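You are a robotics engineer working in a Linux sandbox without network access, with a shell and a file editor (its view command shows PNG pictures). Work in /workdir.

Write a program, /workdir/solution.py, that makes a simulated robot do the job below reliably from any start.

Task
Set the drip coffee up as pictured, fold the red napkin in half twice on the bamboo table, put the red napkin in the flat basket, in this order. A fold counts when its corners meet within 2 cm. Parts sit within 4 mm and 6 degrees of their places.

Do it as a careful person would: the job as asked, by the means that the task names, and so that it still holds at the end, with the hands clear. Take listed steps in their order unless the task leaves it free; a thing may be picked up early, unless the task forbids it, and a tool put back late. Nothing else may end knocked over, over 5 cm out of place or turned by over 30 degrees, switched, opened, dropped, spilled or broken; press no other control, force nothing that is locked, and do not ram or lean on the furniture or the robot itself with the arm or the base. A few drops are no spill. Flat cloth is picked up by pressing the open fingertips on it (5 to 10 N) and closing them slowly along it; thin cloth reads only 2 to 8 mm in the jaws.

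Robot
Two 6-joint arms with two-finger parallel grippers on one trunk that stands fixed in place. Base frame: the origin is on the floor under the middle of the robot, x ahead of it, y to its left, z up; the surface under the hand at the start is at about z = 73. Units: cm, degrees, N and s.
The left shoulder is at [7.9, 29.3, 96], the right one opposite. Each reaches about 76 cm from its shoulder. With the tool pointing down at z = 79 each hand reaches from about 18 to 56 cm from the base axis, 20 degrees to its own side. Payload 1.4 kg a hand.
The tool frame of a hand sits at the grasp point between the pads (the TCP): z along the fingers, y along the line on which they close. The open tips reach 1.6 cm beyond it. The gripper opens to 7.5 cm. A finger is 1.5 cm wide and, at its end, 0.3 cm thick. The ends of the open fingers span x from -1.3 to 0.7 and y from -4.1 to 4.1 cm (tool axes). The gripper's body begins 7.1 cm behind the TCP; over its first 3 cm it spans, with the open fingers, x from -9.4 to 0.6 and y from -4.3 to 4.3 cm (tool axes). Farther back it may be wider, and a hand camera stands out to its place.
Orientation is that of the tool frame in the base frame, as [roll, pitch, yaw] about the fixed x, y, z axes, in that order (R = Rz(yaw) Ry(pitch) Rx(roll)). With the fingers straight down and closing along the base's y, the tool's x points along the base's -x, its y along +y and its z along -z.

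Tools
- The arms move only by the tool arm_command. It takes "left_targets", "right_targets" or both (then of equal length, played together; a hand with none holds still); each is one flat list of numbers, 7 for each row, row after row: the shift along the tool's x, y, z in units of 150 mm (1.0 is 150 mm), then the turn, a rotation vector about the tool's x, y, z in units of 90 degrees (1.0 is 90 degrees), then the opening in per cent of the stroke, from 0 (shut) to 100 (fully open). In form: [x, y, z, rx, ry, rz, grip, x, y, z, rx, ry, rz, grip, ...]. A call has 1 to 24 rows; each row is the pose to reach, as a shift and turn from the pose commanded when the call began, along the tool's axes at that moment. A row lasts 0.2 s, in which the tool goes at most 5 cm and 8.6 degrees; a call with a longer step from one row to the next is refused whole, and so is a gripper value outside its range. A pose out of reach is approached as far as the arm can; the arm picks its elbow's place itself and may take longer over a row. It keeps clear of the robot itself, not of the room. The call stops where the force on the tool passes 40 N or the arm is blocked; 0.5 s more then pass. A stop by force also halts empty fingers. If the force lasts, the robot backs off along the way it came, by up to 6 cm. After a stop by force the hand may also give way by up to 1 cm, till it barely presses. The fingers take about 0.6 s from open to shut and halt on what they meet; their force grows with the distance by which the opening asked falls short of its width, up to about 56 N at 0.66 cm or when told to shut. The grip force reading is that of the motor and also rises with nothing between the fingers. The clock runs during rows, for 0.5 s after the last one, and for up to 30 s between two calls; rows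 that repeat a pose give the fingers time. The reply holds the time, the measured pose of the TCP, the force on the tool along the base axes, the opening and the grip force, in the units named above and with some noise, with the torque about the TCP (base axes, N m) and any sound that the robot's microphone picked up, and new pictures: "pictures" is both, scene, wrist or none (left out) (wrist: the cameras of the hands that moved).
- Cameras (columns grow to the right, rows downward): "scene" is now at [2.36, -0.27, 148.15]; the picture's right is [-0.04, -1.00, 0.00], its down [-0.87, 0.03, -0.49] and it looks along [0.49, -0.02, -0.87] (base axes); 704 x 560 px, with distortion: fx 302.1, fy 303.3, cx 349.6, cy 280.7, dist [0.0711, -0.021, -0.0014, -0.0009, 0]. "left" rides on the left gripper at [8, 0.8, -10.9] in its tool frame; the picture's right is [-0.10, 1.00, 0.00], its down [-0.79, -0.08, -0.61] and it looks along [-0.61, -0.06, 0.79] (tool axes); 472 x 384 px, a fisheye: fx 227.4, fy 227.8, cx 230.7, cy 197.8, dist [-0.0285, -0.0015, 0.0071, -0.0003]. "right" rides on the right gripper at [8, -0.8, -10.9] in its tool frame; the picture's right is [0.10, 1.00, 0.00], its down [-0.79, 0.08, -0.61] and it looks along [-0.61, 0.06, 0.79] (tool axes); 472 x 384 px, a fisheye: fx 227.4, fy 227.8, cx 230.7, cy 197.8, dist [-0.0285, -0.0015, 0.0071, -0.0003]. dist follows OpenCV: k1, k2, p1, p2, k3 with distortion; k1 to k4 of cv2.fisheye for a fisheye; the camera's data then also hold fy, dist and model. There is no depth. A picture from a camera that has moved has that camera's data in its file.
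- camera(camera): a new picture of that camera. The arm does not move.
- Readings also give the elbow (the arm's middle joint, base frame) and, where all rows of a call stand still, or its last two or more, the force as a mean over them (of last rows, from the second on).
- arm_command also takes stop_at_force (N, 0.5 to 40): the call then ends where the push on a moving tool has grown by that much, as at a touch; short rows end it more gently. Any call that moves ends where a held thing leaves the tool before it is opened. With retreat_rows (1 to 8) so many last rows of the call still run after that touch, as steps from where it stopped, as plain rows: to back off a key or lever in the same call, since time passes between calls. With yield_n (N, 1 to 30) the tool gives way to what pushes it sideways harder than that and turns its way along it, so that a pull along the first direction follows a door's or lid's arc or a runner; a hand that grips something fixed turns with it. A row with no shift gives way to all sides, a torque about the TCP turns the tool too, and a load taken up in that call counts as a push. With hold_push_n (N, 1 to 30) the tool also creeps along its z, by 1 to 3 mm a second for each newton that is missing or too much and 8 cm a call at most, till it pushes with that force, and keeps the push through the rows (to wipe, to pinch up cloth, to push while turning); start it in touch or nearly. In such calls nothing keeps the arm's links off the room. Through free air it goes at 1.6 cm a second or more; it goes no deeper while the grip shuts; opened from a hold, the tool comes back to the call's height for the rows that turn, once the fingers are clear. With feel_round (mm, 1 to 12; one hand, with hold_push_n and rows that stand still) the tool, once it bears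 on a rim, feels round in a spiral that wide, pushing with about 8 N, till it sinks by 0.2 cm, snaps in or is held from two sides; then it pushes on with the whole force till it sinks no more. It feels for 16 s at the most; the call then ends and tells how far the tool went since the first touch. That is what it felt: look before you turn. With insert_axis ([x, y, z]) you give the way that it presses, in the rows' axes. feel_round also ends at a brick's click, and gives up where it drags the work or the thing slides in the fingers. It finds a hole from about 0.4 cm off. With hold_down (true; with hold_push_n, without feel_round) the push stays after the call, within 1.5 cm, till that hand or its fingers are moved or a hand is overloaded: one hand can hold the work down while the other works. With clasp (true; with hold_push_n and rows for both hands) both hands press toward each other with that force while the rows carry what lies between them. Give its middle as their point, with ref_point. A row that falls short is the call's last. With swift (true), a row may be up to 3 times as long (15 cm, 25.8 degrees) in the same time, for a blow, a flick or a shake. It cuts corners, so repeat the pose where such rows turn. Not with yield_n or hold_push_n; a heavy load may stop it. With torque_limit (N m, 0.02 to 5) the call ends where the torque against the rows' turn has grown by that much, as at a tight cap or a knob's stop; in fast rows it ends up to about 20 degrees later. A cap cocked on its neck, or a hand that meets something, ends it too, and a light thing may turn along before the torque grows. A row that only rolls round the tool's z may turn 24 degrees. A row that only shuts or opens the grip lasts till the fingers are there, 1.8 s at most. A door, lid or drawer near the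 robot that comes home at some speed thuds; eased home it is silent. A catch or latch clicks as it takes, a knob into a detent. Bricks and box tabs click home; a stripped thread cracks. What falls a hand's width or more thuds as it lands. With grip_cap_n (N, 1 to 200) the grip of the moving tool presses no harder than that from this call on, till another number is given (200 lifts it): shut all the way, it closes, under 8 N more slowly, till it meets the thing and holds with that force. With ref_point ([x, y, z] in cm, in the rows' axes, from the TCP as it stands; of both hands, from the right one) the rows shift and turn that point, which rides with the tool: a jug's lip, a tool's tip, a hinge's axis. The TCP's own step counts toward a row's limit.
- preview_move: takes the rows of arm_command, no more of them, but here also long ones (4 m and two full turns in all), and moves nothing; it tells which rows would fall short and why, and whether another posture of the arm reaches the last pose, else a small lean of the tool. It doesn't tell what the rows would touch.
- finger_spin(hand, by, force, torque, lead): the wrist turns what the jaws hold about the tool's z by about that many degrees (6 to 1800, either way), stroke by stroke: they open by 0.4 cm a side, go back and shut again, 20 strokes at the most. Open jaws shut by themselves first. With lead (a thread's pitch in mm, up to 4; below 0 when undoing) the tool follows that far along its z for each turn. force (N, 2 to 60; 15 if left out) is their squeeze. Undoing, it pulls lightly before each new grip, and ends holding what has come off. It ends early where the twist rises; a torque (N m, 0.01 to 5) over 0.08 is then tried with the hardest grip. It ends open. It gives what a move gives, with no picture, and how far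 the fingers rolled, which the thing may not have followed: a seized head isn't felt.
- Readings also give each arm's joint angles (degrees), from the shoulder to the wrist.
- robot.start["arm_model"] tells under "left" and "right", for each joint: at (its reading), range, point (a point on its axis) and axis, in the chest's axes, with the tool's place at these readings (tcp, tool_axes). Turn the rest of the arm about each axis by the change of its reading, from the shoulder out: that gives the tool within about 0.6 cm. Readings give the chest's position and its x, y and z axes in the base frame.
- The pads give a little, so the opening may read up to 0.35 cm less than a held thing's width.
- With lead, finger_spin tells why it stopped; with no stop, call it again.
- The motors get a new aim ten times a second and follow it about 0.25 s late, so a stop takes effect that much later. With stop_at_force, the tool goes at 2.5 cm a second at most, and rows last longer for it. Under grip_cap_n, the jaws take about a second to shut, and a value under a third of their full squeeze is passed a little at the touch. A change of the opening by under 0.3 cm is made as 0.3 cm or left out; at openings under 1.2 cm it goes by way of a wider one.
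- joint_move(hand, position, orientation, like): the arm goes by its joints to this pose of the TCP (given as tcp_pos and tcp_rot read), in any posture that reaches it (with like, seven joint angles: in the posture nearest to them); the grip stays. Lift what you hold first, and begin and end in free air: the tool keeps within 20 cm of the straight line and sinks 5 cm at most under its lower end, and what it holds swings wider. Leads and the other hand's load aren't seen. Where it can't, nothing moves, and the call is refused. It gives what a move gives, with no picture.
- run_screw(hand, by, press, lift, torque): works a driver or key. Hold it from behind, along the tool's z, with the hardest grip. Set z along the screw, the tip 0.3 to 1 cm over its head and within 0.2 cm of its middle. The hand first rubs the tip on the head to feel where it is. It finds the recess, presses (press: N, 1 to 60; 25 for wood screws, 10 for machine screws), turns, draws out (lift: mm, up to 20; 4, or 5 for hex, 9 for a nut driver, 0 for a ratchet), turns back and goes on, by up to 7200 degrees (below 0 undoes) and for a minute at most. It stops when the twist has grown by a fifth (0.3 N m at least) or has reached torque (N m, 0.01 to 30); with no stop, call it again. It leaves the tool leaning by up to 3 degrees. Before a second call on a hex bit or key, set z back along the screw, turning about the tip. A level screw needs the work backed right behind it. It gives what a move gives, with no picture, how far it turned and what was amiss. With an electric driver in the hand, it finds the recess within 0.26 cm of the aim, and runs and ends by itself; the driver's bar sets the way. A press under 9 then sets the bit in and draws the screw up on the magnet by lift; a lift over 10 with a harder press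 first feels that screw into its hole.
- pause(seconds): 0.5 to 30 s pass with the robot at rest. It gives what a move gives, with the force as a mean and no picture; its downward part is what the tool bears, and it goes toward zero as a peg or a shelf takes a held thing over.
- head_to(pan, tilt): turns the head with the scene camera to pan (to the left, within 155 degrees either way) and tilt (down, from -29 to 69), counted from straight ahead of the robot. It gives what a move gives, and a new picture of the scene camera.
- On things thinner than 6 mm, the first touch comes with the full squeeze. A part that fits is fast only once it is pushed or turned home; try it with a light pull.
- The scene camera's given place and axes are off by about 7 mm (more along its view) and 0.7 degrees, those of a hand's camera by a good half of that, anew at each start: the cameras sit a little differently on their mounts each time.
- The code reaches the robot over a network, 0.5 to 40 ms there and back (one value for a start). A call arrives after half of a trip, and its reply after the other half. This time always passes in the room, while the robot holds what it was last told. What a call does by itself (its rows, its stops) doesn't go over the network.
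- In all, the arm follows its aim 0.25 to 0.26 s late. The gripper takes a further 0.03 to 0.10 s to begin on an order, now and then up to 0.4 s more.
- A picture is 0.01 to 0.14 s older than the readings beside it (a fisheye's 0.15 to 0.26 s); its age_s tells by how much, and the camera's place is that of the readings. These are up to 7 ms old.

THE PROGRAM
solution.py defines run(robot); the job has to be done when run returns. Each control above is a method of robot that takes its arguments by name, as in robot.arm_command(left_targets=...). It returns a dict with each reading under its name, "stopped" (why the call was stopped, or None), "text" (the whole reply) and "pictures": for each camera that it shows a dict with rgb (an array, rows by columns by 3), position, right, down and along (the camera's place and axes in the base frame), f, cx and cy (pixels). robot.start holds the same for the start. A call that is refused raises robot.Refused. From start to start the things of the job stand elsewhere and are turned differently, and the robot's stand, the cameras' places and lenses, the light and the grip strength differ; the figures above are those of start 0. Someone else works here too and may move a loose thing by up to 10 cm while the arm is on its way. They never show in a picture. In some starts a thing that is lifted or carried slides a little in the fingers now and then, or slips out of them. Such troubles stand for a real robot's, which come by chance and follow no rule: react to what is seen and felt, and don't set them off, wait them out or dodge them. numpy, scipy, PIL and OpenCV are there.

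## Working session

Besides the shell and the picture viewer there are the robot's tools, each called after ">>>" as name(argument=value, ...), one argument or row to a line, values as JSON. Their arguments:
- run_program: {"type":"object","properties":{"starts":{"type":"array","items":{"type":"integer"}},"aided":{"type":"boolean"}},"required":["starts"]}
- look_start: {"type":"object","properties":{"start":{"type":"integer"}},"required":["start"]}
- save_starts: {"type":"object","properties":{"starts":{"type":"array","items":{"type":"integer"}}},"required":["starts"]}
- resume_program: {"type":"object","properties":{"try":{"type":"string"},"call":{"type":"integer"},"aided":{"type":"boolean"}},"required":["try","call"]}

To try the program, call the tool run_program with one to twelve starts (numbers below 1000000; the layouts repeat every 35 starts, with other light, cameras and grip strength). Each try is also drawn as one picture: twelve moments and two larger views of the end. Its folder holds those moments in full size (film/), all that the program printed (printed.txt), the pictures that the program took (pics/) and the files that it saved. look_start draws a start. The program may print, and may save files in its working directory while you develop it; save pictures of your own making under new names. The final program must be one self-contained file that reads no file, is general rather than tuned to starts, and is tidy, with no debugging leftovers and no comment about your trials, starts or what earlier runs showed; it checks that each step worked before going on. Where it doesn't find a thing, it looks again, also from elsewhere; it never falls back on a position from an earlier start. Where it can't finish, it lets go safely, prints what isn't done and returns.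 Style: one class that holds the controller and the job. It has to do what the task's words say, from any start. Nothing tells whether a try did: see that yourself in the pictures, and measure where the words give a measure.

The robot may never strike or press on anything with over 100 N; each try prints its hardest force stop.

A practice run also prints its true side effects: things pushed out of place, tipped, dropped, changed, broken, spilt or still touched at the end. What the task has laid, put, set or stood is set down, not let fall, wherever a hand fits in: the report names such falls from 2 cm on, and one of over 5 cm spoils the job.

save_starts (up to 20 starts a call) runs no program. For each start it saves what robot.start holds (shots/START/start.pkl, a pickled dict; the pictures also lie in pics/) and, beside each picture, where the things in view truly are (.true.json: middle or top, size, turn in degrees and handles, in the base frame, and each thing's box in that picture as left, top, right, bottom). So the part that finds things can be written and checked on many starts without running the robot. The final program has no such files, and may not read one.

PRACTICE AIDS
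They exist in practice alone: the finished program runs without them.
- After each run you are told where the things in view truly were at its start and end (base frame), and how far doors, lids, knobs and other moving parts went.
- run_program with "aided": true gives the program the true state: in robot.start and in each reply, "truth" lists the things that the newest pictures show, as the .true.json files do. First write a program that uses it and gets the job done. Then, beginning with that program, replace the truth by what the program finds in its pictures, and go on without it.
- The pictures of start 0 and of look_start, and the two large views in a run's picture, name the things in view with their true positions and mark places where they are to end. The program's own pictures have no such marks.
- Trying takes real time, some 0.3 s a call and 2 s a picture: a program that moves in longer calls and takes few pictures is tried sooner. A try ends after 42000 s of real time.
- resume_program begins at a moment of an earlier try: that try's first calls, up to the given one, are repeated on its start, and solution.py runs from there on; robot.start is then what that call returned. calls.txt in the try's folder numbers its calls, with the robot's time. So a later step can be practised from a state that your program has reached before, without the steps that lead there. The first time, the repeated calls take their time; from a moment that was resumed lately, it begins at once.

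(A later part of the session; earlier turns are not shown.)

```bash
cd /workdir; cat src/70_napkin.py
```

```text
    # ------------------------------------------------------------ the napkin

    def find_napkin(self):
        """Looks the table over and finds the napkin; returns its length along its yaw and its width."""
        self.survey()
        picture, eye = self.pictures['scene'], self.eye('scene')
        spots = cloth_spots(picture, eye)
        if len(spots) * PITCH ** 2 < 100:
            raise RuntimeError('not found: napkin')
        self.corners, frame = cloth_corners(spots, self.yaw)
        self.cloth, self.yaw = spots[::7], heading(frame[:2, 0])
        self.edge = self.edge or table_edge(picture, eye, frame[1, 3])
        return np.ptp(carry(invert(frame), spots)[:, :2], axis=0)

    def fit_open_napkin(self):
        for quarter in range(4):
            yaw = heading(self.corners[2:].sum(0) - self.corners[:2].sum(0)) + 90 * quarter
            self.put('napkin', flat_frame(self.cloth.mean(0), yaw), [0.5, 0.5, 0.02, 0.1, 0.1, 2])
            if self.see('scene', 'napkin'):
                self.corners = np.roll(carry(self.pose('napkin'), CORNERS), quarter, 0)
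                return
        del self.anchor['napkin']

    def spot_corner(self, hand, frame, side, within):
        """The shift that puts a frame on a corner in a hand's last picture, or None. The cloth lies toward x and side."""
        picture, eye = self.pictures[hand], self.eye(hand)
        spots = carry(invert(frame), cloth_spots(picture, eye))[:, :2] * [1, side]
        spots = spots[(abs(spots - 1.5) < within + 2).all(1)]
        if len(spots) < 40:
            return None
        corner = spots[np.argmin(spots.sum(1))]
        for axis in (0, 1):
            along = spots[abs(spots[:, 1 - axis] - corner[1 - axis] - 1.3) < 0.7]
            corner[axis] = np.quantile(along[:, axis], 0.02) if len(along) else corner[axis]
        found = frame @ shift(corner[0], side * corner[1])
        around = carry(invert(eye) @ found, [[x, side * y, 0] for x, y in itertools.product((-0.9, 0, 1), repeat=2)])
        if abs(corner).max() < within and sample(picture['clear'], project(picture, around)).min() > 0.9:
            return (found - frame)[:3, 3]
        return None

    def spot_side(self, hand, frame, _, within):
        """Does the same for the middle of a side of the folded napkin."""
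        x, y, _ = carry(invert(frame), cloth_spots(self.pictures[hand], self.eye(hand))).T
        if np.sum((x < 8) & (abs(y) < 2.5)) * PITCH ** 2 < 10:
            return None
        middle = np.array([np.quantile(x[abs(y) < 2.5], 0.01), np.quantile(y[x < 8], [0.01, 0.99]).mean()])
        return frame[:3, :2] @ middle if abs(middle).max() < within else None

    def gauge(self, hand, frame, within):
        """Learns a hand's height from how large the check looks beside a corner; tells whether that corner lies flat."""
        def miss(x):
            eye = self.eye(hand, x)
            ways = rays @ eye[:3, :3].T
            spots = eye[:3, 3] + ways * (patch[2, 3] - eye[2, 3]) / ways[:, 2:]
            return (norm(spots[:2] - spots[2:], axis=1) / 2 - CHECK) / 0.04

        step = self.spot_corner(hand, frame, SIDE[hand], within)
        if step is None:
            return False
        patch = shift(*step) @ frame @ shift(2.7, 3.7 * SIDE[hand], 0.15)
        steps = check_steps(self.pictures[hand], self.eye(hand), patch)
        if steps is not None:
            rays = carry(invert(self.eye(hand)) @ patch, np.column_stack([[*steps, *-steps], np.zeros(4)]))
            self.learn(miss, hand)
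        return steps is not None

    def track(self, frames, doubts, side, hem=True):
        """Corrects the hands' frames on their corners; a corner not yet seen moves with the other."""
        spot = self.spot_corner if hem else self.spot_side
        steps = {hand: spot(hand, frames[hand], side * SIDE[hand], doubt) for hand, doubt in doubts.items()}
        for (hand, step), other in zip(steps.items(), reversed(steps.values())):
            if step is not None:
                frames[hand], doubts[hand] = shift(*step) @ frames[hand], max(doubts[hand] / 2, 1.5)
            elif other is not None and doubts[hand] > 3:
                frames[hand] = shift(*other) @ frames[hand]
            else:
                doubts[hand] = min(1.5 * doubts[hand], 6)

    def lead(self, *aims, level=(), upright=10, onward=(0, 0, 0), **options):
        """Moves the hands' fingertips through spots, each hand tilted so that it has room there and a step onward."""
        ways = {hand: [] for hand in aims[0]}
        for aim in aims:
            tools, tilts = ease(aim, self.poses(), self.tilts, level, self.tools(), 0, upright, onward)
            self.tilts.update(tilts)
            for hand, way in ways.items():
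                way.append(self.reading_for(hand, tools[hand]))
        if not self.glide(ways, **options):
            for hand in ways:
                self.settle(hand)
            self.glide({hand: way[-1:] for hand, way in ways.items()}, **options)
            if self.reading['stopped'] or max(norm((tools[hand] - self.tool(hand))[:3, 3]) for hand in ways) > 3:
                raise RuntimeError('the arms did not get to where they were sent')
        return tools

    def press(self, ways, share, force):
        """Presses open fingers down and rolls each hand until both bear, the one toward its way the more by a share."""
        rolls, steps = dict.fromkeys(ways, 0.0), dict.fromkeys(ways, 1.2)
        for tries in range(8):
            rows = {}
            for hand, roll in rolls.items():
                tips = shift(*carry(self.aim[hand], TIPS)) @ turn(2, heading(ways[hand]))
                rolled = tips @ turn(1, roll) @ invert(tips) @ self.aim[hand]
                rows[hand] = [(rolled, self.gap[hand])] * (5 if tries else 10)
            self.play(rows, hold_push_n=force)
            for hand, before in rolls.items():
                miss = share - self.lever(hand, ways[hand]) / (self.gap[hand] / 2)
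                steps[hand] = max(steps[hand] * (0.6 if miss * before < 0 else 1), 0.3)
                rolls[hand] = np.sign(miss) * steps[hand] * (miss < -0.5 or miss > 0.5 and steps[hand] > 0.3)
            if not any(rolls.values()):
                break
        for hand in (hand for hand, roll in rolls.items() if share and not roll):
            self.learn(lambda x: self.on_table(hand, ways[hand], x), hand)

    def on_table(self, hand, way, x):
        """The misfit of a pressed hand whose finger toward way stands on the cloth, and the other on the table."""
        tool = self.tool(hand, x)
        roll = np.degrees(tool[2, 1]) * np.sign(tool[:3, 1] @ way)
        return np.array([(carry(tool, TIPS)[2] - TABLE - 0.05) / 0.25, (roll - 1.3) / 1.0])

    def lever(self, hand, way):
        """How far toward way from the middle of the fingertips the table bears on them."""
        push = np.array(self.reading[hand + '_force'])
        moment = 100 * np.array(self.reading[hand + '_moment']) - np.cross(self.tool(hand)[:3, :3] @ TIPS, push)
        return moment @ np.cross(way, [0, 0, 1]) / max(push[2], 3)

    def holds_cloth(self, hand):
        return self.gap[hand] == 0 and 0.07 < self.reading[hand + '_finger_gap'] < 2.0 and not self.load(hand)

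    def pinch(self, frames, facings, insets, layers, upright=10, retries=2):
        """Gathers cloth between the fingers and lifts it a little. Returns how far along y the hands hold it.

        Each hand has a frame on a hem, with x into the cloth, and pinches at an inset along its y. The inner finger
        stands on the cloth while the outer one sweeps up the hem from the table.
        """
        def aim(hand):
            return carry(frames[hand], [deep - wide / 2, insets[hand], 0]), heading(ways[hand]) + 90 * facings[hand]

        def over(hand, z):
            (spot, yaw), (swing, lean, _) = aim(hand), self.tilts[hand]
            spot = spot + carry(turn(2, yaw + swing), [-z * np.tan(np.radians(lean)) - 0.012 * lean, 0, z])
            return tips_pose(spot, yaw + swing, lean, -(1 + 0.8 * layers) * facings[hand])

        def tilt(guesses):
            aims = {hand: aim(hand) for hand in frames}
            self.tilts.update(ease(aims, self.poses(), guesses, frames, self.tools(), wide, upright)[1])

        def closing(hand, start, gap):
            pose, gap = gathering(self.aim[hand], ways[hand], start, gap, lower, 0.45)
            creep = (layers == 2) * (0.42 + 1.68 * np.tan(np.radians(self.tilts[hand][1]))) * (start - gap) / wide
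            return shift(*carry(turn(2, aim(hand)[1]), [-creep, 0, 0])) @ pose, gap

        (deep, wide, share, lower), height = PINCHES[layers], 0.5 * layers - 0.3
        ways, doubts = {hand: frame[:3, 0] for hand, frame in frames.items()}, dict.fromkeys(frames, min(3 + layers, 5))
        tilt(None)
        for hand in frames:
            self.travel(hand, over(hand, 9), gap=wide, look=True)
        for z in (height + 4, height + 1):
            self.track(frames, doubts, 1, layers < 4)
            tilt(self.tilts)
            self.glide({hand: [self.reading_for(hand, over(hand, z))] for hand in frames}, speed=2.0, look=True)
        self.anchor.pop('napkin', None)
        self.track(frames, doubts, 1, layers < 4)
        if max(doubts.values()) >= 6:
            raise RuntimeError("the napkin's hem is not where it was")
        for hand, _ in itertools.product(frames, range(2)):
            if norm((over(hand, height + 0.7) - self.tool(hand))[:2, 3]) > 0.2:
                self.nudge(hand, over(hand, height + 0.7))
        held = {hand: insets[hand] + carry(self.tool(hand) - over(hand, height + 0.7), TIPS) @ frame[:3, 1]
                for hand, frame in frames.items()}
        self.press(ways, share, PINCH_FORCE)
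        for _ in range(4):
            starts = {hand: self.reading[hand + '_finger_gap'] for hand in frames}
            steps = [*np.linspace(1, 0, int(max(starts.values()) / 0.35) + 2)[1:], 0, 0]
            rows = {hand: [closing(hand, start, start * step) for step in steps] for hand, start in starts.items()}
            if self.play(rows, look=True, hold_push_n=PINCH_FORCE):
                break
        self.rise(frames, 3, 0)
        empty = {hand: frame for hand, frame in frames.items() if not self.holds_cloth(hand)}
        if empty and not retries:
            raise RuntimeError('the fingers did not catch the napkin')
        return held | self.pinch(empty, facings, insets, layers, upright, retries - 1) if empty else held

    def near_corners(self):
        """A frame in the middle of the near side with x along the napkin, and like frames on that side's ends."""
        yaw = heading(self.corners[2:].sum(0) - self.corners[:2].sum(0))
        ends = {hand: flat_frame(corner, yaw) for hand, corner in zip(SIDE, self.corners)}
        return flat_frame(self.corners[:2].mean(0), yaw), ends

    def align(self, tools):
        for (hand, goal), _ in itertools.product(tools.items(), range(2)):
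            if abs(goal - self.tool(hand))[:3, 3].max() > 0.25:
                self.nudge(hand, goal)

    def strain(self):
        """How much closer the hands should be: more than the taut hem between them holds them back."""
        way = turn(2, heading(carry(self.tool('left') - self.tool('right'), TIPS)))[:3, 0]
        pull = sum(side * way @ (self.read(hand) - self.aim[hand])[:3, 3] for hand, side in SIDE.items())
        return pull + 0.5 if pull > 0.35 else 0

    def open_toward(self, moves, gap):
        """Opens the fingers while each hand makes a small move."""
        shares = [*np.linspace(0, 1, int(5 + max(map(norm, moves.values()))))[1:], 1]
        rows = {hand: [(shift(*move * share) @ self.aim[hand], gap * share) for share in shares]
                for hand, move in moves.items()}
        if not self.play(rows, look=True):
            self.play({hand: [(self.aim[hand], gap)] * 3 for hand in moves}, look=True)

    def rise(self, hands, height, gap=None, back=0.0):
        """Lifts hands, and draws them back along their lean by a share of the height."""
        ways = {hand: [shift(*self.aim[hand][:2, 2] * -back * height, height) @ self.aim[hand]] for hand in hands}
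        self.glide(ways, gap=gap, speed=1.5, look=True)
        for hand in hands:
            self.settle(hand)

    def retire(self, hands, height, leaving=None):
        """Takes hands up off the cloth, and then those that are leaving toward their own sides."""
        self.rise(hands, height, back=0.5)
        aims = {}
        for hand in leaving or hands:
            spot, yaw = carry(self.tool(hand), TIPS), heading(-self.tool(hand)[:2, 0])
            aims[hand] = np.array([0.55 * spot[0] + 16, spot[1] - 17 * SIDE[hand], TABLE + 17]), 0.6 * yaw
        self.lead(aims)

    def touch(self, aims, onward, gap=0.0, roll=0.0):
        """Presses fingertips on the cloth at spots, the hands leaning as little as lets them move onward."""
        ends = {hand: (spot + onward, yaw) for hand, (spot, yaw) in aims.items()}
        self.tilts.update(ease(ends, self.poses(), None, aims, self.tools(), 3, 4)[1])
        for z in (6, 2.2):
            poses = {}
            for hand, (spot, yaw) in aims.items():
                swing, lean, _ = self.tilts[hand]
                above = spot + carry(turn(2, yaw + swing), [-z * np.tan(np.radians(lean)), 0, z])
                poses[hand] = tips_pose(above, yaw + swing, lean, roll)
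            self.glide({hand: [self.reading_for(hand, poses[hand])] for hand in aims}, gap=gap, speed=2.0, look=z < 3)
        self.align(poses)
        self.play({hand: [(self.aim[hand], gap)] * 10 for hand in aims}, look=True, hold_push_n=SLIDE_FORCE)

    def smooth(self, corner, facing):
        """Strokes a creased hem flat toward a corner, a frame with x into the cloth.

        One finger of the left hand holds the cloth down while the other, a little higher, opens over the hem.
        """
        way, start, end, lift = corner[:3, 0], 1.3, 7.4, 0.2
        aim = carry(corner, [end - 0.5 - start / 2, 1.6 * facing, 0]), heading(way) + 90 * facing
        self.touch({'left': aim}, -3 * way, start, facing * np.degrees(lift / (start + 0.3)))
        gaps = np.minimum(np.arange(start + 0.4, end + 0.8, 0.4), end)
        rows = [gathering(self.aim['left'], way, start, gap, -lift, 0.55) for gap in gaps]
        self.play({'left': rows}, look=True, hold_push_n=SLIDE_FORCE)

    def draw_back(self, facings, width, room):
        """Slides the napkin under shut fingers from the table's edge and the trunk, until its near hem has room."""
        start = self.near_corners()[0]
        way = start[:3, 0] * (max(self.edge + room, 27) - self.corners[:2, 0].min())
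        if way[0] > 1.5:
            self.anchor.pop('napkin', None)
            for hand, pose in ease(line_aims(start, 11, 12, width + 4, facings), self.poses())[0].items():
                self.travel(hand, pose, gap=0)
            self.touch(line_aims(start, 13, 0, width, facings), way)
            self.glide({hand: [shift(*way) @ self.aim[hand]] for hand in facings}, speed=0.8, hold_push_n=SLIDE_FORCE)
            self.rise(facings, 8)
            self.corners += way

    def first_fold(self):
        """Lifts the napkin by its near corners, lays its lower half down and the upper half back on it."""
        def aims(frame, x, z):
            return line_aims(frame, x, z, width, facings)

        def over(x, z):
            """The hands over the lower corners, short of them by the cloth that their fingers have gathered."""
            short = {'left': (3.7 + 0.07 * max(self.tilts['left'][1] - 29, 0), -0.25), 'right': (2.5, 0.85)}
            return {hand: (carry(ends[hand], [x + along, held[hand] + aside, z]), heading(site[:2, 0]) + 90)
                    for hand, (along, aside) in short.items()}

        self.fit_open_napkin()
        self.draw_back({'left': -0.5, 'right': 0.5}, 22, 3.5)
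        facings, site = {'left': 1, 'right': 1}, strip_site(self.poses(), self.edge, self.corners[:, 1].max())
        start, frames = self.near_corners()
        lean = ease(line_aims(site, 4, 3, 27.5, facings), self.poses(), None, SIDE)[1]['left'][1]
        held = self.pinch(frames, facings, {'left': -1.4, 'right': 1.2}, 1, np.clip(lean - 5, 10, 24))
        width, hang = norm(self.corners[0] - self.corners[1]) + held['left'] - held['right'], SQUARE - 2.6
        self.lead(aims(start, 4, 6), aims(start, 7, 17), aims(start, 9, hang + 2), speed=2.0, look=True)
        swing = (blend(start @ shift(9), site @ shift(-2), share) for share in (0.25, 0.5, 0.75, 1))
        self.lead(*(aims(frame, 0, hang + 2) for frame in swing), speed=2.0, look=True)
        for tries in range(3):
            if tries:
                self.lead(aims(site, 10, hang - 10), aims(site, -2, hang + 2), speed=2.0)
            self.lead(*(aims(site, x, hang - down) for x, down in ((3.5, 3), (10, 10), (17, 17))), speed=1.5, look=True)
            ends = {hand: site @ shift(y=-SIDE[hand] * SQUARE / 2) for hand in SIDE}
            doubts, flat = dict.fromkeys(SIDE, 6), False
            for x, z in ((8, 6.5), (3, 3.2)):
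                self.track(ends, doubts, 1)
                self.lead(over(x, z), level=SIDE if z < 5 else (), speed=1.5, look=True)
                doubts['left'] = max(doubts['left'], 4)
                flat |= self.gauge('left', ends['left'], doubts['left'])
            if flat:
                break
        self.track(ends, doubts, 1)
        self.lead(over(0, 2), level=SIDE, speed=1.5, look=True)
        self.track(ends, doubts, 1)
        ends = {hand: end @ shift(y=SIDE[hand] * self.strain() / 2) for hand, end in ends.items()}
        self.align(self.lead(over(0, 2), level=SIDE, speed=1.0))
        self.open_toward(dict.fromkeys(SIDE, -0.9 * site[:3, 0]), 3)
        self.retire(SIDE, 6, ['right'])
        self.park('right')
        self.yaw = heading(site[:2, 1])
        self.flatten({'left': ends['right'] @ turn(2, 90)})

    def flatten(self, frames):
        """Strokes along the crease that a pinch has left at the strip's near open corner."""
        doubts = {'left': 4}
        for z in (9, 5):
            aims = {'left': (carry(frames['left'], [3, -1.5, z]), heading(frames['left'][:2, 0]) - 90)}
            self.travel('left', ease(aims, self.poses(), None, SIDE, self.tools())[0]['left'], gap=5, look=True)
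            self.track(frames, doubts, 1)
        self.smooth(frames['left'], -1)
        self.rise(['left'], 7)

    def take_open_corner(self, frame):
        """Pinches the strip's two loose layers. Where the jaws feel too much or too little, it lays them flat again."""
        frames = {'left': frame}
        for spare in reversed(range(5)):
            held = self.pinch(frames, {'left': -1}, {'left': -1.0}, 2, 8)
            gap, force = self.reading['left_finger_gap'], self.reading['left_finger_force']
            if gap < 0.5 and (gap + 0.002 * force > 0.26 or not spare):
                return held
            self.open_toward({'left': -0.9 * frame[:3, 0]}, 3)
            self.rise(['left'], 6)
            self.flatten(frames)
        raise RuntimeError("the fingers did not catch both of the napkin's layers")

    def shortfall(self, corner, length):
        """How much nearer than length the fold lies to a corner in the left hand's last picture."""
        x, y, _ = carry(invert(corner), cloth_spots(self.pictures['left'], self.eye('left'))).T
        beside = x[(y > 1.5) & (y < 4)]
        return length - np.quantile(beside, 0.996) if len(beside) > 300 else 0

    def second_fold(self):
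        """Lifts the strip's near end over to its far end, and lays it again where the fold is not in the middle."""
        def over(x, z, hands=SIDE):
            return {hand: (carry(ends[hand], [short - x, wide * (hand == 'right') - held[hand] + 0.5, z]),
                           heading(way) + 90 * facings[hand]) for hand in hands}

        def follow():
            """Keeps track of the far corner, which the upper half may drag along; tells how far it has gone ahead."""
            before, doubts['left'] = ends['left'], max(doubts['left'], 2.5)
            self.track(ends, doubts, -1)
            ends['right'] = ends['left']
            return way @ (ends['left'] - before)[:3, 3]

        facings = {'left': -1, 'right': 1}
        self.draw_back({'left': -0.5}, 0, 4.4)
        start, frames = self.near_corners()
        way, held = start[:3, 0], self.take_open_corner(frames['left'])
        self.go('left', tips_pose([*carry(self.tool('left'), TIPS)[:2], TABLE + 1.3], heading(way) - 90, 44), speed=2.0)
        held |= self.pinch({'right': frames['right']}, facings, {'right': 1.2}, 2, 20)
        back = max(self.corners[2:, 0].mean() - max(47, self.edge + 18), 0)
        ends, doubts = dict.fromkeys(SIDE, flat_frame(self.corners[3] - back * way, heading(way) + 180)), {'left': 7}
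        short, wide, style = 3.5, 13.5, dict(level=['left'], upright=4, onward=1.5 * way, speed=1.5, look=True)
        self.lead(over(short - 24.8, 6), speed=1.5, look=True)
        wide -= self.strain()
        self.lead(over(short - 20.8, 10), over(short - 14.3, 11), **style)
        follow()
        descent = LANDING
        for spare in reversed(range(3)):
            beyond = 0
            for x, z, length, weight in descent:
                wide -= self.strain()
                self.lead(over(x, z), **style)
                dragged = follow() > 0.7
                beyond += weight and weight * self.shortfall(ends['left'], length)
            if not spare or not dragged and abs(beyond) < 0.5:
                break
            short = np.clip(short + np.clip(1.3 * beyond, -1.5, 1.8), 2.0, 5.6)
            descent = LANDING[1 if dragged or beyond > 0 else 2:]
        wide -= self.strain()
        self.align(self.lead(over(0, 1.6, ['right']), **style))
        self.open_toward({'right': 1.5 * way}, 3)
        self.retire(['right'], 7)
        self.align(self.lead(over(0, 1.1, ['left']), **{**style, 'upright': 6}))
        self.open_toward({'left': 1.2 * way + [0, 0, 0.3]}, 3.5)
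        self.rise(['left'], 6)
        self.smooth(ends['left'], 1)
        self.retire(['left'], 7)

    def fold(self):
        """Folds the napkin until its outline is that of four layers."""
        for _ in range(3):
            length, width = self.find_napkin()
            if max(length, width) < 21:
                return
            if length < 26 or 21 < width < 26:
                break
            (self.first_fold if width > 21 else self.second_fold)()
        raise RuntimeError('the napkin does not lie fit for folding')

    def swivel(self, start, end):
        """Slides and turns the folded napkin from one frame to another under the left hand's open fingertips."""
        def way(yaw, z=0.0):
            return [tips_pose(carry(frame, [0, 0, z]), heading(frame[:2, 0]) + yaw, 3) for frame in frames]

        def effort(yaw):
            return sum(norm(strains('left', pose, 7, poses)) + abs(joints('left', pose)[5]) / 100 for pose in way(yaw))

        poses, frames = self.poses(), [blend(start, end, share) for share in np.linspace(0, 1, 5)]
        yaw = min(range(-180, 180, 10), key=effort)
        self.travel('left', way(yaw, 7)[0], gap=7, look=True)
        self.go('left', way(yaw, 2.5)[0], speed=2.0)
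        for before, *steps in (frames[:3], frames[2:]):
            self.press({'left': self.tool('left')[:3, 1] * [1, 1, 0]}, 0, SLIDE_FORCE)
            tools = (step @ invert(before) @ self.tool('left') for step in steps)
            self.go('left', *tools, speed=1.3, look=True, hold_push_n=SLIDE_FORCE)
        self.retire(['left'], 7)
        self.yaw += 0.8 * untwist(invert(start) @ end)[5]

    def lane(self):
        """How far ahead the folded napkin passes between the table's edge and the server."""
        nearest = carry(self.pose('server'), [[x, y, 0] for x in (-6.4, 6.4) for y in (-4.7, 4.7)])[:, 0].min()
        return max(min(self.pose('basket')[0, 3], nearest - 12.5, 45), self.edge + 10)

    def line_up(self):
        """Brings the folded napkin into its lane, within the right hand's reach and with its last fold ahead."""
        x = self.lane()
        end = flat_frame([x, max(30 - np.sqrt(49 ** 2 - (x - 6) ** 2), -5)], 95)
        for _ in range(3):
            start = flat_frame(self.cloth.mean(0), self.yaw)
            if norm((end - start)[:3, 3]) < 5 and abs(untwist(invert(start) @ end)[5]) < 25:
                return
            self.swivel(start, end)
            self.find_napkin()

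    def draw_into_basket(self):
        """Draws the folded napkin by the middle of its last fold over the table and the basket's rim."""
        def trail(frame, x, z):
            return {'right': (carry(frame, [x, 0, z]), heading(frame[:2, 0]) + 90)}

        spine = self.near_corners()[0]
        self.pinch({'right': spine}, {'right': -1}, {'right': 0.5}, 4)
        start, basket = flat_frame(carry(self.tool('right'), TIPS), heading(spine[:2, 0]) + 180), self.pose('basket')
        end = flat_frame(basket[:3, 3], (heading(basket[:2, 0]) + 45) % 90 - 135)
        gate = flat_frame([self.lane(), min(end[1, 3] + 19, start[1, 3] - 3)], -90)
        across = carry(invert(end), gate[:3, 3])[1]
        rim = flat_frame(carry(end, [-10, 0.3 * across, 0]), heading(end[:2, 0]) - 1.5 * across)
        end = end @ shift(y=-0.1 * across)
        self.lead(trail(start, 2, 3.5), trail(gate, 0, 3.5), trail(rim, 0, 6), speed=1.2, look=True)
        self.lead(trail(end, -2, 6), trail(end, 6.3, 3.5), speed=1.2, look=True)
        self.align(self.lead(trail(end, 6.2, 2), level=['right'], speed=1.0, look=True))
        self.open_toward({'right': 0.6 * end[:3, 0]}, 3.2)
        self.rise(['right'], 8)
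        self.yaw = heading(end[:2, 0]) + 180

    def share_in_basket(self):
        self.find_napkin()
        return np.mean(abs(carry(invert(self.pose('basket')), self.cloth)[:, :2]).max(1) < 11)

    def stow(self):
        if self.share_in_basket() < 0.1:
            self.line_up()
            self.draw_into_basket()
        if self.share_in_basket() < 0.9:
            raise RuntimeError('the napkin does not lie in the basket')
```

```bash
cd /workdir; cat tmp/mock.py; cat src/45_cloth.py
```

```text
# kinematic dry run of the napkin steps on layouts: worst joint leeway, hand-hand room, clearance
import sys,traceback
from plan2 import *
import core,re
src=open('/workdir/tmp/x2.py').read();V=eval(re.search(r'^V=(.*)$',src,re.M)[1]);core.V=V
def rpy(T):
    R=T[:3,:3];return [np.degrees(np.arctan2(R[2,1],R[2,2])),np.degrees(-np.arcsin(R[2,0])),np.degrees(np.arctan2(R[1,0],R[0,0]))]
class Fake:
    Refused=KeyError
    def __init__(s,P):
        s.P=P;s.T={h:tool_pose([22,-41*SIDE[h],100],-20*SIDE[h]) for h in SIDE};s.g={h:7.5 for h in SIDE};s.t=0;s.w={};s.start=s.rep();s.n=0
    def rep(s):
        r={'stopped':None,'text':'','clock':s.t,'pictures':{h:dict(position=[0,0,0],right=[1,0,0],down=[0,1,0],along=[0,0,1]) for h in (*SIDE,'scene')}}
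        for h in SIDE: r.update({h+'_tcp_pos':s.T[h][:3,3],h+'_tcp_rot':rpy(s.T[h]),h+'_finger_gap':max(s.g[h],.2),h+'_joint angles':[0]*7,h+'_finger_force':40,h+'_force':[0,0,0],h+'_moment':[0,0,0]})
        return r
    def arm_command(s,left_targets=None,right_targets=None,**o):
        R={h:np.reshape(t,(-1,7)) for h,t in (('left',left_targets),('right',right_targets)) if t};T0=dict(s.T);s.n+=1
        w='>'.join(f.name for f in traceback.extract_stack() if f.name in Job.__dict__ and f.name not in('play','glide','go'))
        for i in range(len(next(iter(R.values())))):
            s.t+=.2
            for h,r in R.items():
                T=T0[h]@twist(r[i,:6]*np.repeat([15,90],3));d=untwist(invert(s.T[h])@T)
                if 'hold_push_n' not in o: assert norm(d[:3])<5 and norm(d[3:])<8.6,(w,d)
                if 'hold_push_n' in o: T=T@shift(z=max(carry(T,TIPS)[2]-73.1,0)/-T[2,2])
                s.T[h]=T;s.g[h]=r[i,6]*.075
                if V.get('vv') and h=='right' and 'second_fold>re' in w: print(w,carry(T,TIPS),np.array(rpy(T)),'%.1f %.1f'%(clearance([T],s.g[h],s.P,('table','basket')),room_between(s.T)),min(s.P,key=lambda n:clearance([T],s.g[h],{n:s.P[n]})))
                m=s.w.setdefault(w.split('>')[0],{})
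                for k,v in ((h[0]+'lee',leeway(h,T)),(h[0]+'clr',clearance([T],s.g[h],s.P,('table','basket'))),('room',room_between(s.T))):
                    if v<m.get(k,(99,))[0]: m[k]=(v,w.split('>',1)[-1])
        return s.rep()
    def joint_move(s,**k): return s.rep()
    def head_to(s,**k): return s.rep()
class M(Job):
    def P(s,*a): pass
    def observe(s,*a): return set(FOUND)
    def spot_corner(s,h,f,*a): return np.zeros(3)
    spot_side=spot_corner
    def lever(s,*a): return 0
    left_behind=lever
    def find_napkin(s):
        s.survey();s.k=getattr(s,'k',-1)+1
        if s.k in(1,2) :
            F=s.last[0];B=carry(F,[7,15,0])[0]-max(V['far'],s.edge+18)
            C=carry(F,[[0,15,0],[0,-15,0],[15,-15,0],[15,15,0]] if s.k==1 else [[0,15-B,0],[0,-B,0],[15,-B,0],[15,15-B,0]])
            s.corners=cloth_corners(C,s.yaw)[0]
        s.cloth=s.corners
        return np.array([15,15])
    def swivel(s,a,b):
        Job.swivel(s,a,b);s.corners=carry(b@invert(a),s.corners);s.yaw=heading(b[:2,0]);s.note_+=' sw%s'%b[:2,3]
    def share_in_basket(s): s.find_napkin();s.q_=getattr(s,'q_',-1)+1;return s.q_
    def gauge(s,*a): return True
    def overshoot(s,*a): return 0
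    def draw_back(s,f,w,r):
        Job.draw_back(s,f,w,r)
        if w: s.last=strip_site(s.poses(),s.edge,s.corners[:,1].max()),0
    def fit_open_napkin(s): s.put('napkin',flat_frame(s.corners.mean(0),0),[0]*6)
    def say(s,t,hands): s.note_=getattr(s,'note_','')+' '+t+str([s.tilts[h].round() for h in hands]).replace(' ','').replace('.','')
    def track(s,f,d,side,*a):
        if side<0: s.say('a',SIDE)
        Job.track(s,f,d,side,*a)
    def pressed(s,f,*a): s.say('p',f);s.at=carry(s.tool(list(f)[0]),TIPS)
    def touch(s,aims,*a): Job.touch(s,aims,*a);s.say('t',aims)
    def open_toward(s,hands,*a):
        s.say('',hands);Job.open_toward(s,hands,*a)
        if s.k>=2: s.corners=s.corners+(carry(s.tool(list(hands)[0]),TIPS)-s.at)*[1,1,0]
def dry(k,steps=None,v=False):
    P,C,edge=world(k);f=Fake(P);j=M(f);j.x[:]=0;j.missed=set();j.corners=C;j.edge=edge
    for n in FOUND: j.put(n,P[n],[0]*6)
    j.fixtures['card']=P['card'];out=''
    for st in steps or ('first_fold','second_fold','stow')[:2+V['stow']]:
        try: j.find_napkin();getattr(j,st)()
        except Exception: traceback.print_exc();break
        st=st;out+=' | '+st[:5]+' '+' '.join('%s %.1f %s'%(k,*x) for k,x in f.w.get(st,{}).items() if x[0]<(2 if 'lee' in k else .3))
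        if v and st[0]=='f': out+=' at %s th%.0f'%(j.last[0][:2,3],heading(j.last[0][:2,1]))
    print(k,'t%.0f n%d'%(f.t,f.n),out,j.note_.replace('array','').replace('(','').replace(')',''),flush=True)
if __name__=='__main__':
    for a in sys.argv[1:]:
        if '=' in a: exec('V[%r]=%s'%tuple(a.split('=',1)))
        elif a.endswith('.py'): exec(open(a).read())
        else: dry(int(a),v=True)


# ---------------------------------------------------------------- how the hands hold cloth

SQUARE = 30.3
CHECK = 1.94  # the period of the napkin's pattern
PINCH_FORCE, SLIDE_FORCE = 8, 6
# A pinch of so many layers: how far in from the hem the inner finger stands, the opening, the extra share
# of the push that this finger bears, and how much lower the outer one sweeps.
PINCHES = {1: (3.5, 5.0, 0.2, 0.0), 2: (3.5, 5.0, 0.0, 0.2), 4: (2.0, 4.0, 0.1, 0.45)}
# The second fold's way down: how far the hands are along and up, how long the lower half then is if the corners
# are going to meet, and by how much they overshoot for each centimetre that it is shorter.
LANDING = [(-7, 7, 0, 0), (-2.8, 6, 0, 0), (-1.3, 3.4, 15.45, 0.7), (0, 1.6, 15.75, 0.5)]


def strains(hand, pose, gap, poses):
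    """What speaks against a pose: joint limits, reach and nearby things."""
    farther = shift(*2.5 * outward(hand, pose[:3, 3])) @ pose
    short = norm((links(hand, joints(hand, farther))[-1] - farther)[:3, 3])
    room = min(clearance([pose], gap, poses, ('table', 'basket')),
               clearance([shift(z=z) @ pose for z in (0, 2, 4, 6)], gap, {name: poses[name] for name in STACKING}) - 0.5)
    return np.array([max(6 - leeway(hand, pose), 0) / 2.2 + 2 * short, 1.7 * max(1.5 - room, 0)])


def ease(aims, poses, guesses=None, level=(), fixed=None, gap=0.0, upright=10, onward=(0, 0, 0)):
    """For each hand's spot and yaw, the tool's pose with the least swing, lean and roll that reach it with ease.

    Also returns these tilts. The hands in level keep both fingertips equally high. fixed holds the pose of a hand that stays.
    """
    def unpack(values):
        tilts = {hand: tilt * [1, 1, hand not in level] for hand, tilt in zip(aims, values.reshape(-1, 3))}
        return {hand: tips_pose(spot, yaw + tilts[hand][0], *tilts[hand][1:]) for hand, (spot, yaw) in aims.items()}, tilts

    def faults(values):
        tools, tilts = unpack(values)
        both = {**(fixed or {}), **tools}
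        parts = [[1.7 * max(margin - room_between(both), 0) if len(both) > 1 else 0]]
        for hand, tilt in tilts.items():
            parts += [(tilt - [0, upright, 0]) / ([15, 10, 1] if hand in level else [30, 40, 30]), strains(hand, shift(*onward) @ tools[hand], gap, poses)]
        return np.concatenate(parts)

    margin = 1.8 + 0.15 * max(np.ptp([spot for spot, _ in aims.values()], axis=0).max() - 14, 0)
    starts = [np.ravel([(guesses or {}).get(hand, (0, upright, 0)) for hand in aims]), np.tile([0, 30, 0], len(aims))]
    fits = [least_squares(faults, start + 0.1, x_scale=10, ftol=0.01, max_nfev=15) for start in starts]
    return unpack(min(fits, key=lambda fit: fit.cost).x)


def gathering(pose, way, start, gap, step, follow):
    """The pose and gap of a hand that has gone from one gap to another on cloth that lies toward way.

    It follows by a share of the change, so that the inner finger stays, and rolls to keep the outer one a step lower.
    """
    pivot = shift(*carry(pose, TIPS) + way * gap / 2) @ turn(2, heading(way))
    roll = np.degrees(step / max(start + 0.3, 1.5) - step / max(gap + 0.3, 1.5))
    return shift(*way * (start - gap) * follow) @ pivot @ turn(1, roll) @ invert(pivot) @ pose, gap


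def flat_frame(point, yaw):
    return shift(*point[:2], TABLE) @ turn(2, yaw)


def line_aims(frame, x, z, width, facings):
    """Each hand's spot and yaw for holding the ends of a line, x ahead of its frame and z over it."""
    return {hand: (carry(frame, [x, -SIDE[hand] * width / 2, z]), heading(frame[:2, 0]) + 90 * facing)
            for hand, facing in facings.items()}


def strip_site(poses, edge, limit):
    """Where the first fold's open side is laid, no farther left than limit: a frame with x toward the fold.

    The strip points at the robot, keeps off the other things, and lets the hands finish both folds within easy reach.
    """
    area = np.array([[x, y, 0, 2.5] for x in np.linspace(0, 19, 5) for y in np.linspace(-15, 15, 7)])
    sites = []
    for slant, y in itertools.product(range(10, 31, 4), range(-10, 36)):
        site = flat_frame([0, y], slant - 90)
        site = shift(max(np.clip(36, edge + 4.2, edge + 5.5), 27.5) - carry(site, area[:, :3])[:, 0].min()) @ site
        balls = np.column_stack([carry(site, area[:, :3]), area[:, 3]])
        room = min(distance(balls, name, pose) for name, pose in poses.items() if name in RINGS)
        reaches = [norm(carry(site, spot)[:2] - [6, -30 * SIDE[hand]])
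                   for hand, spot in (('left', [4.5, 14, 0]), ('right', [28, 0, 0]), ('right', [3.5, -14, 0]))]
        sites.append((np.sum(np.maximum(np.subtract(reaches, [56, 48, 50]), 0) ** 2) / 10 + slant / 10 + abs(y - 10) / 50
                      + 10 * max(-room, 0) + 5 * max(balls[:, 1].max() - limit, 0), len(sites), site))
    return min(sites)[2]
```

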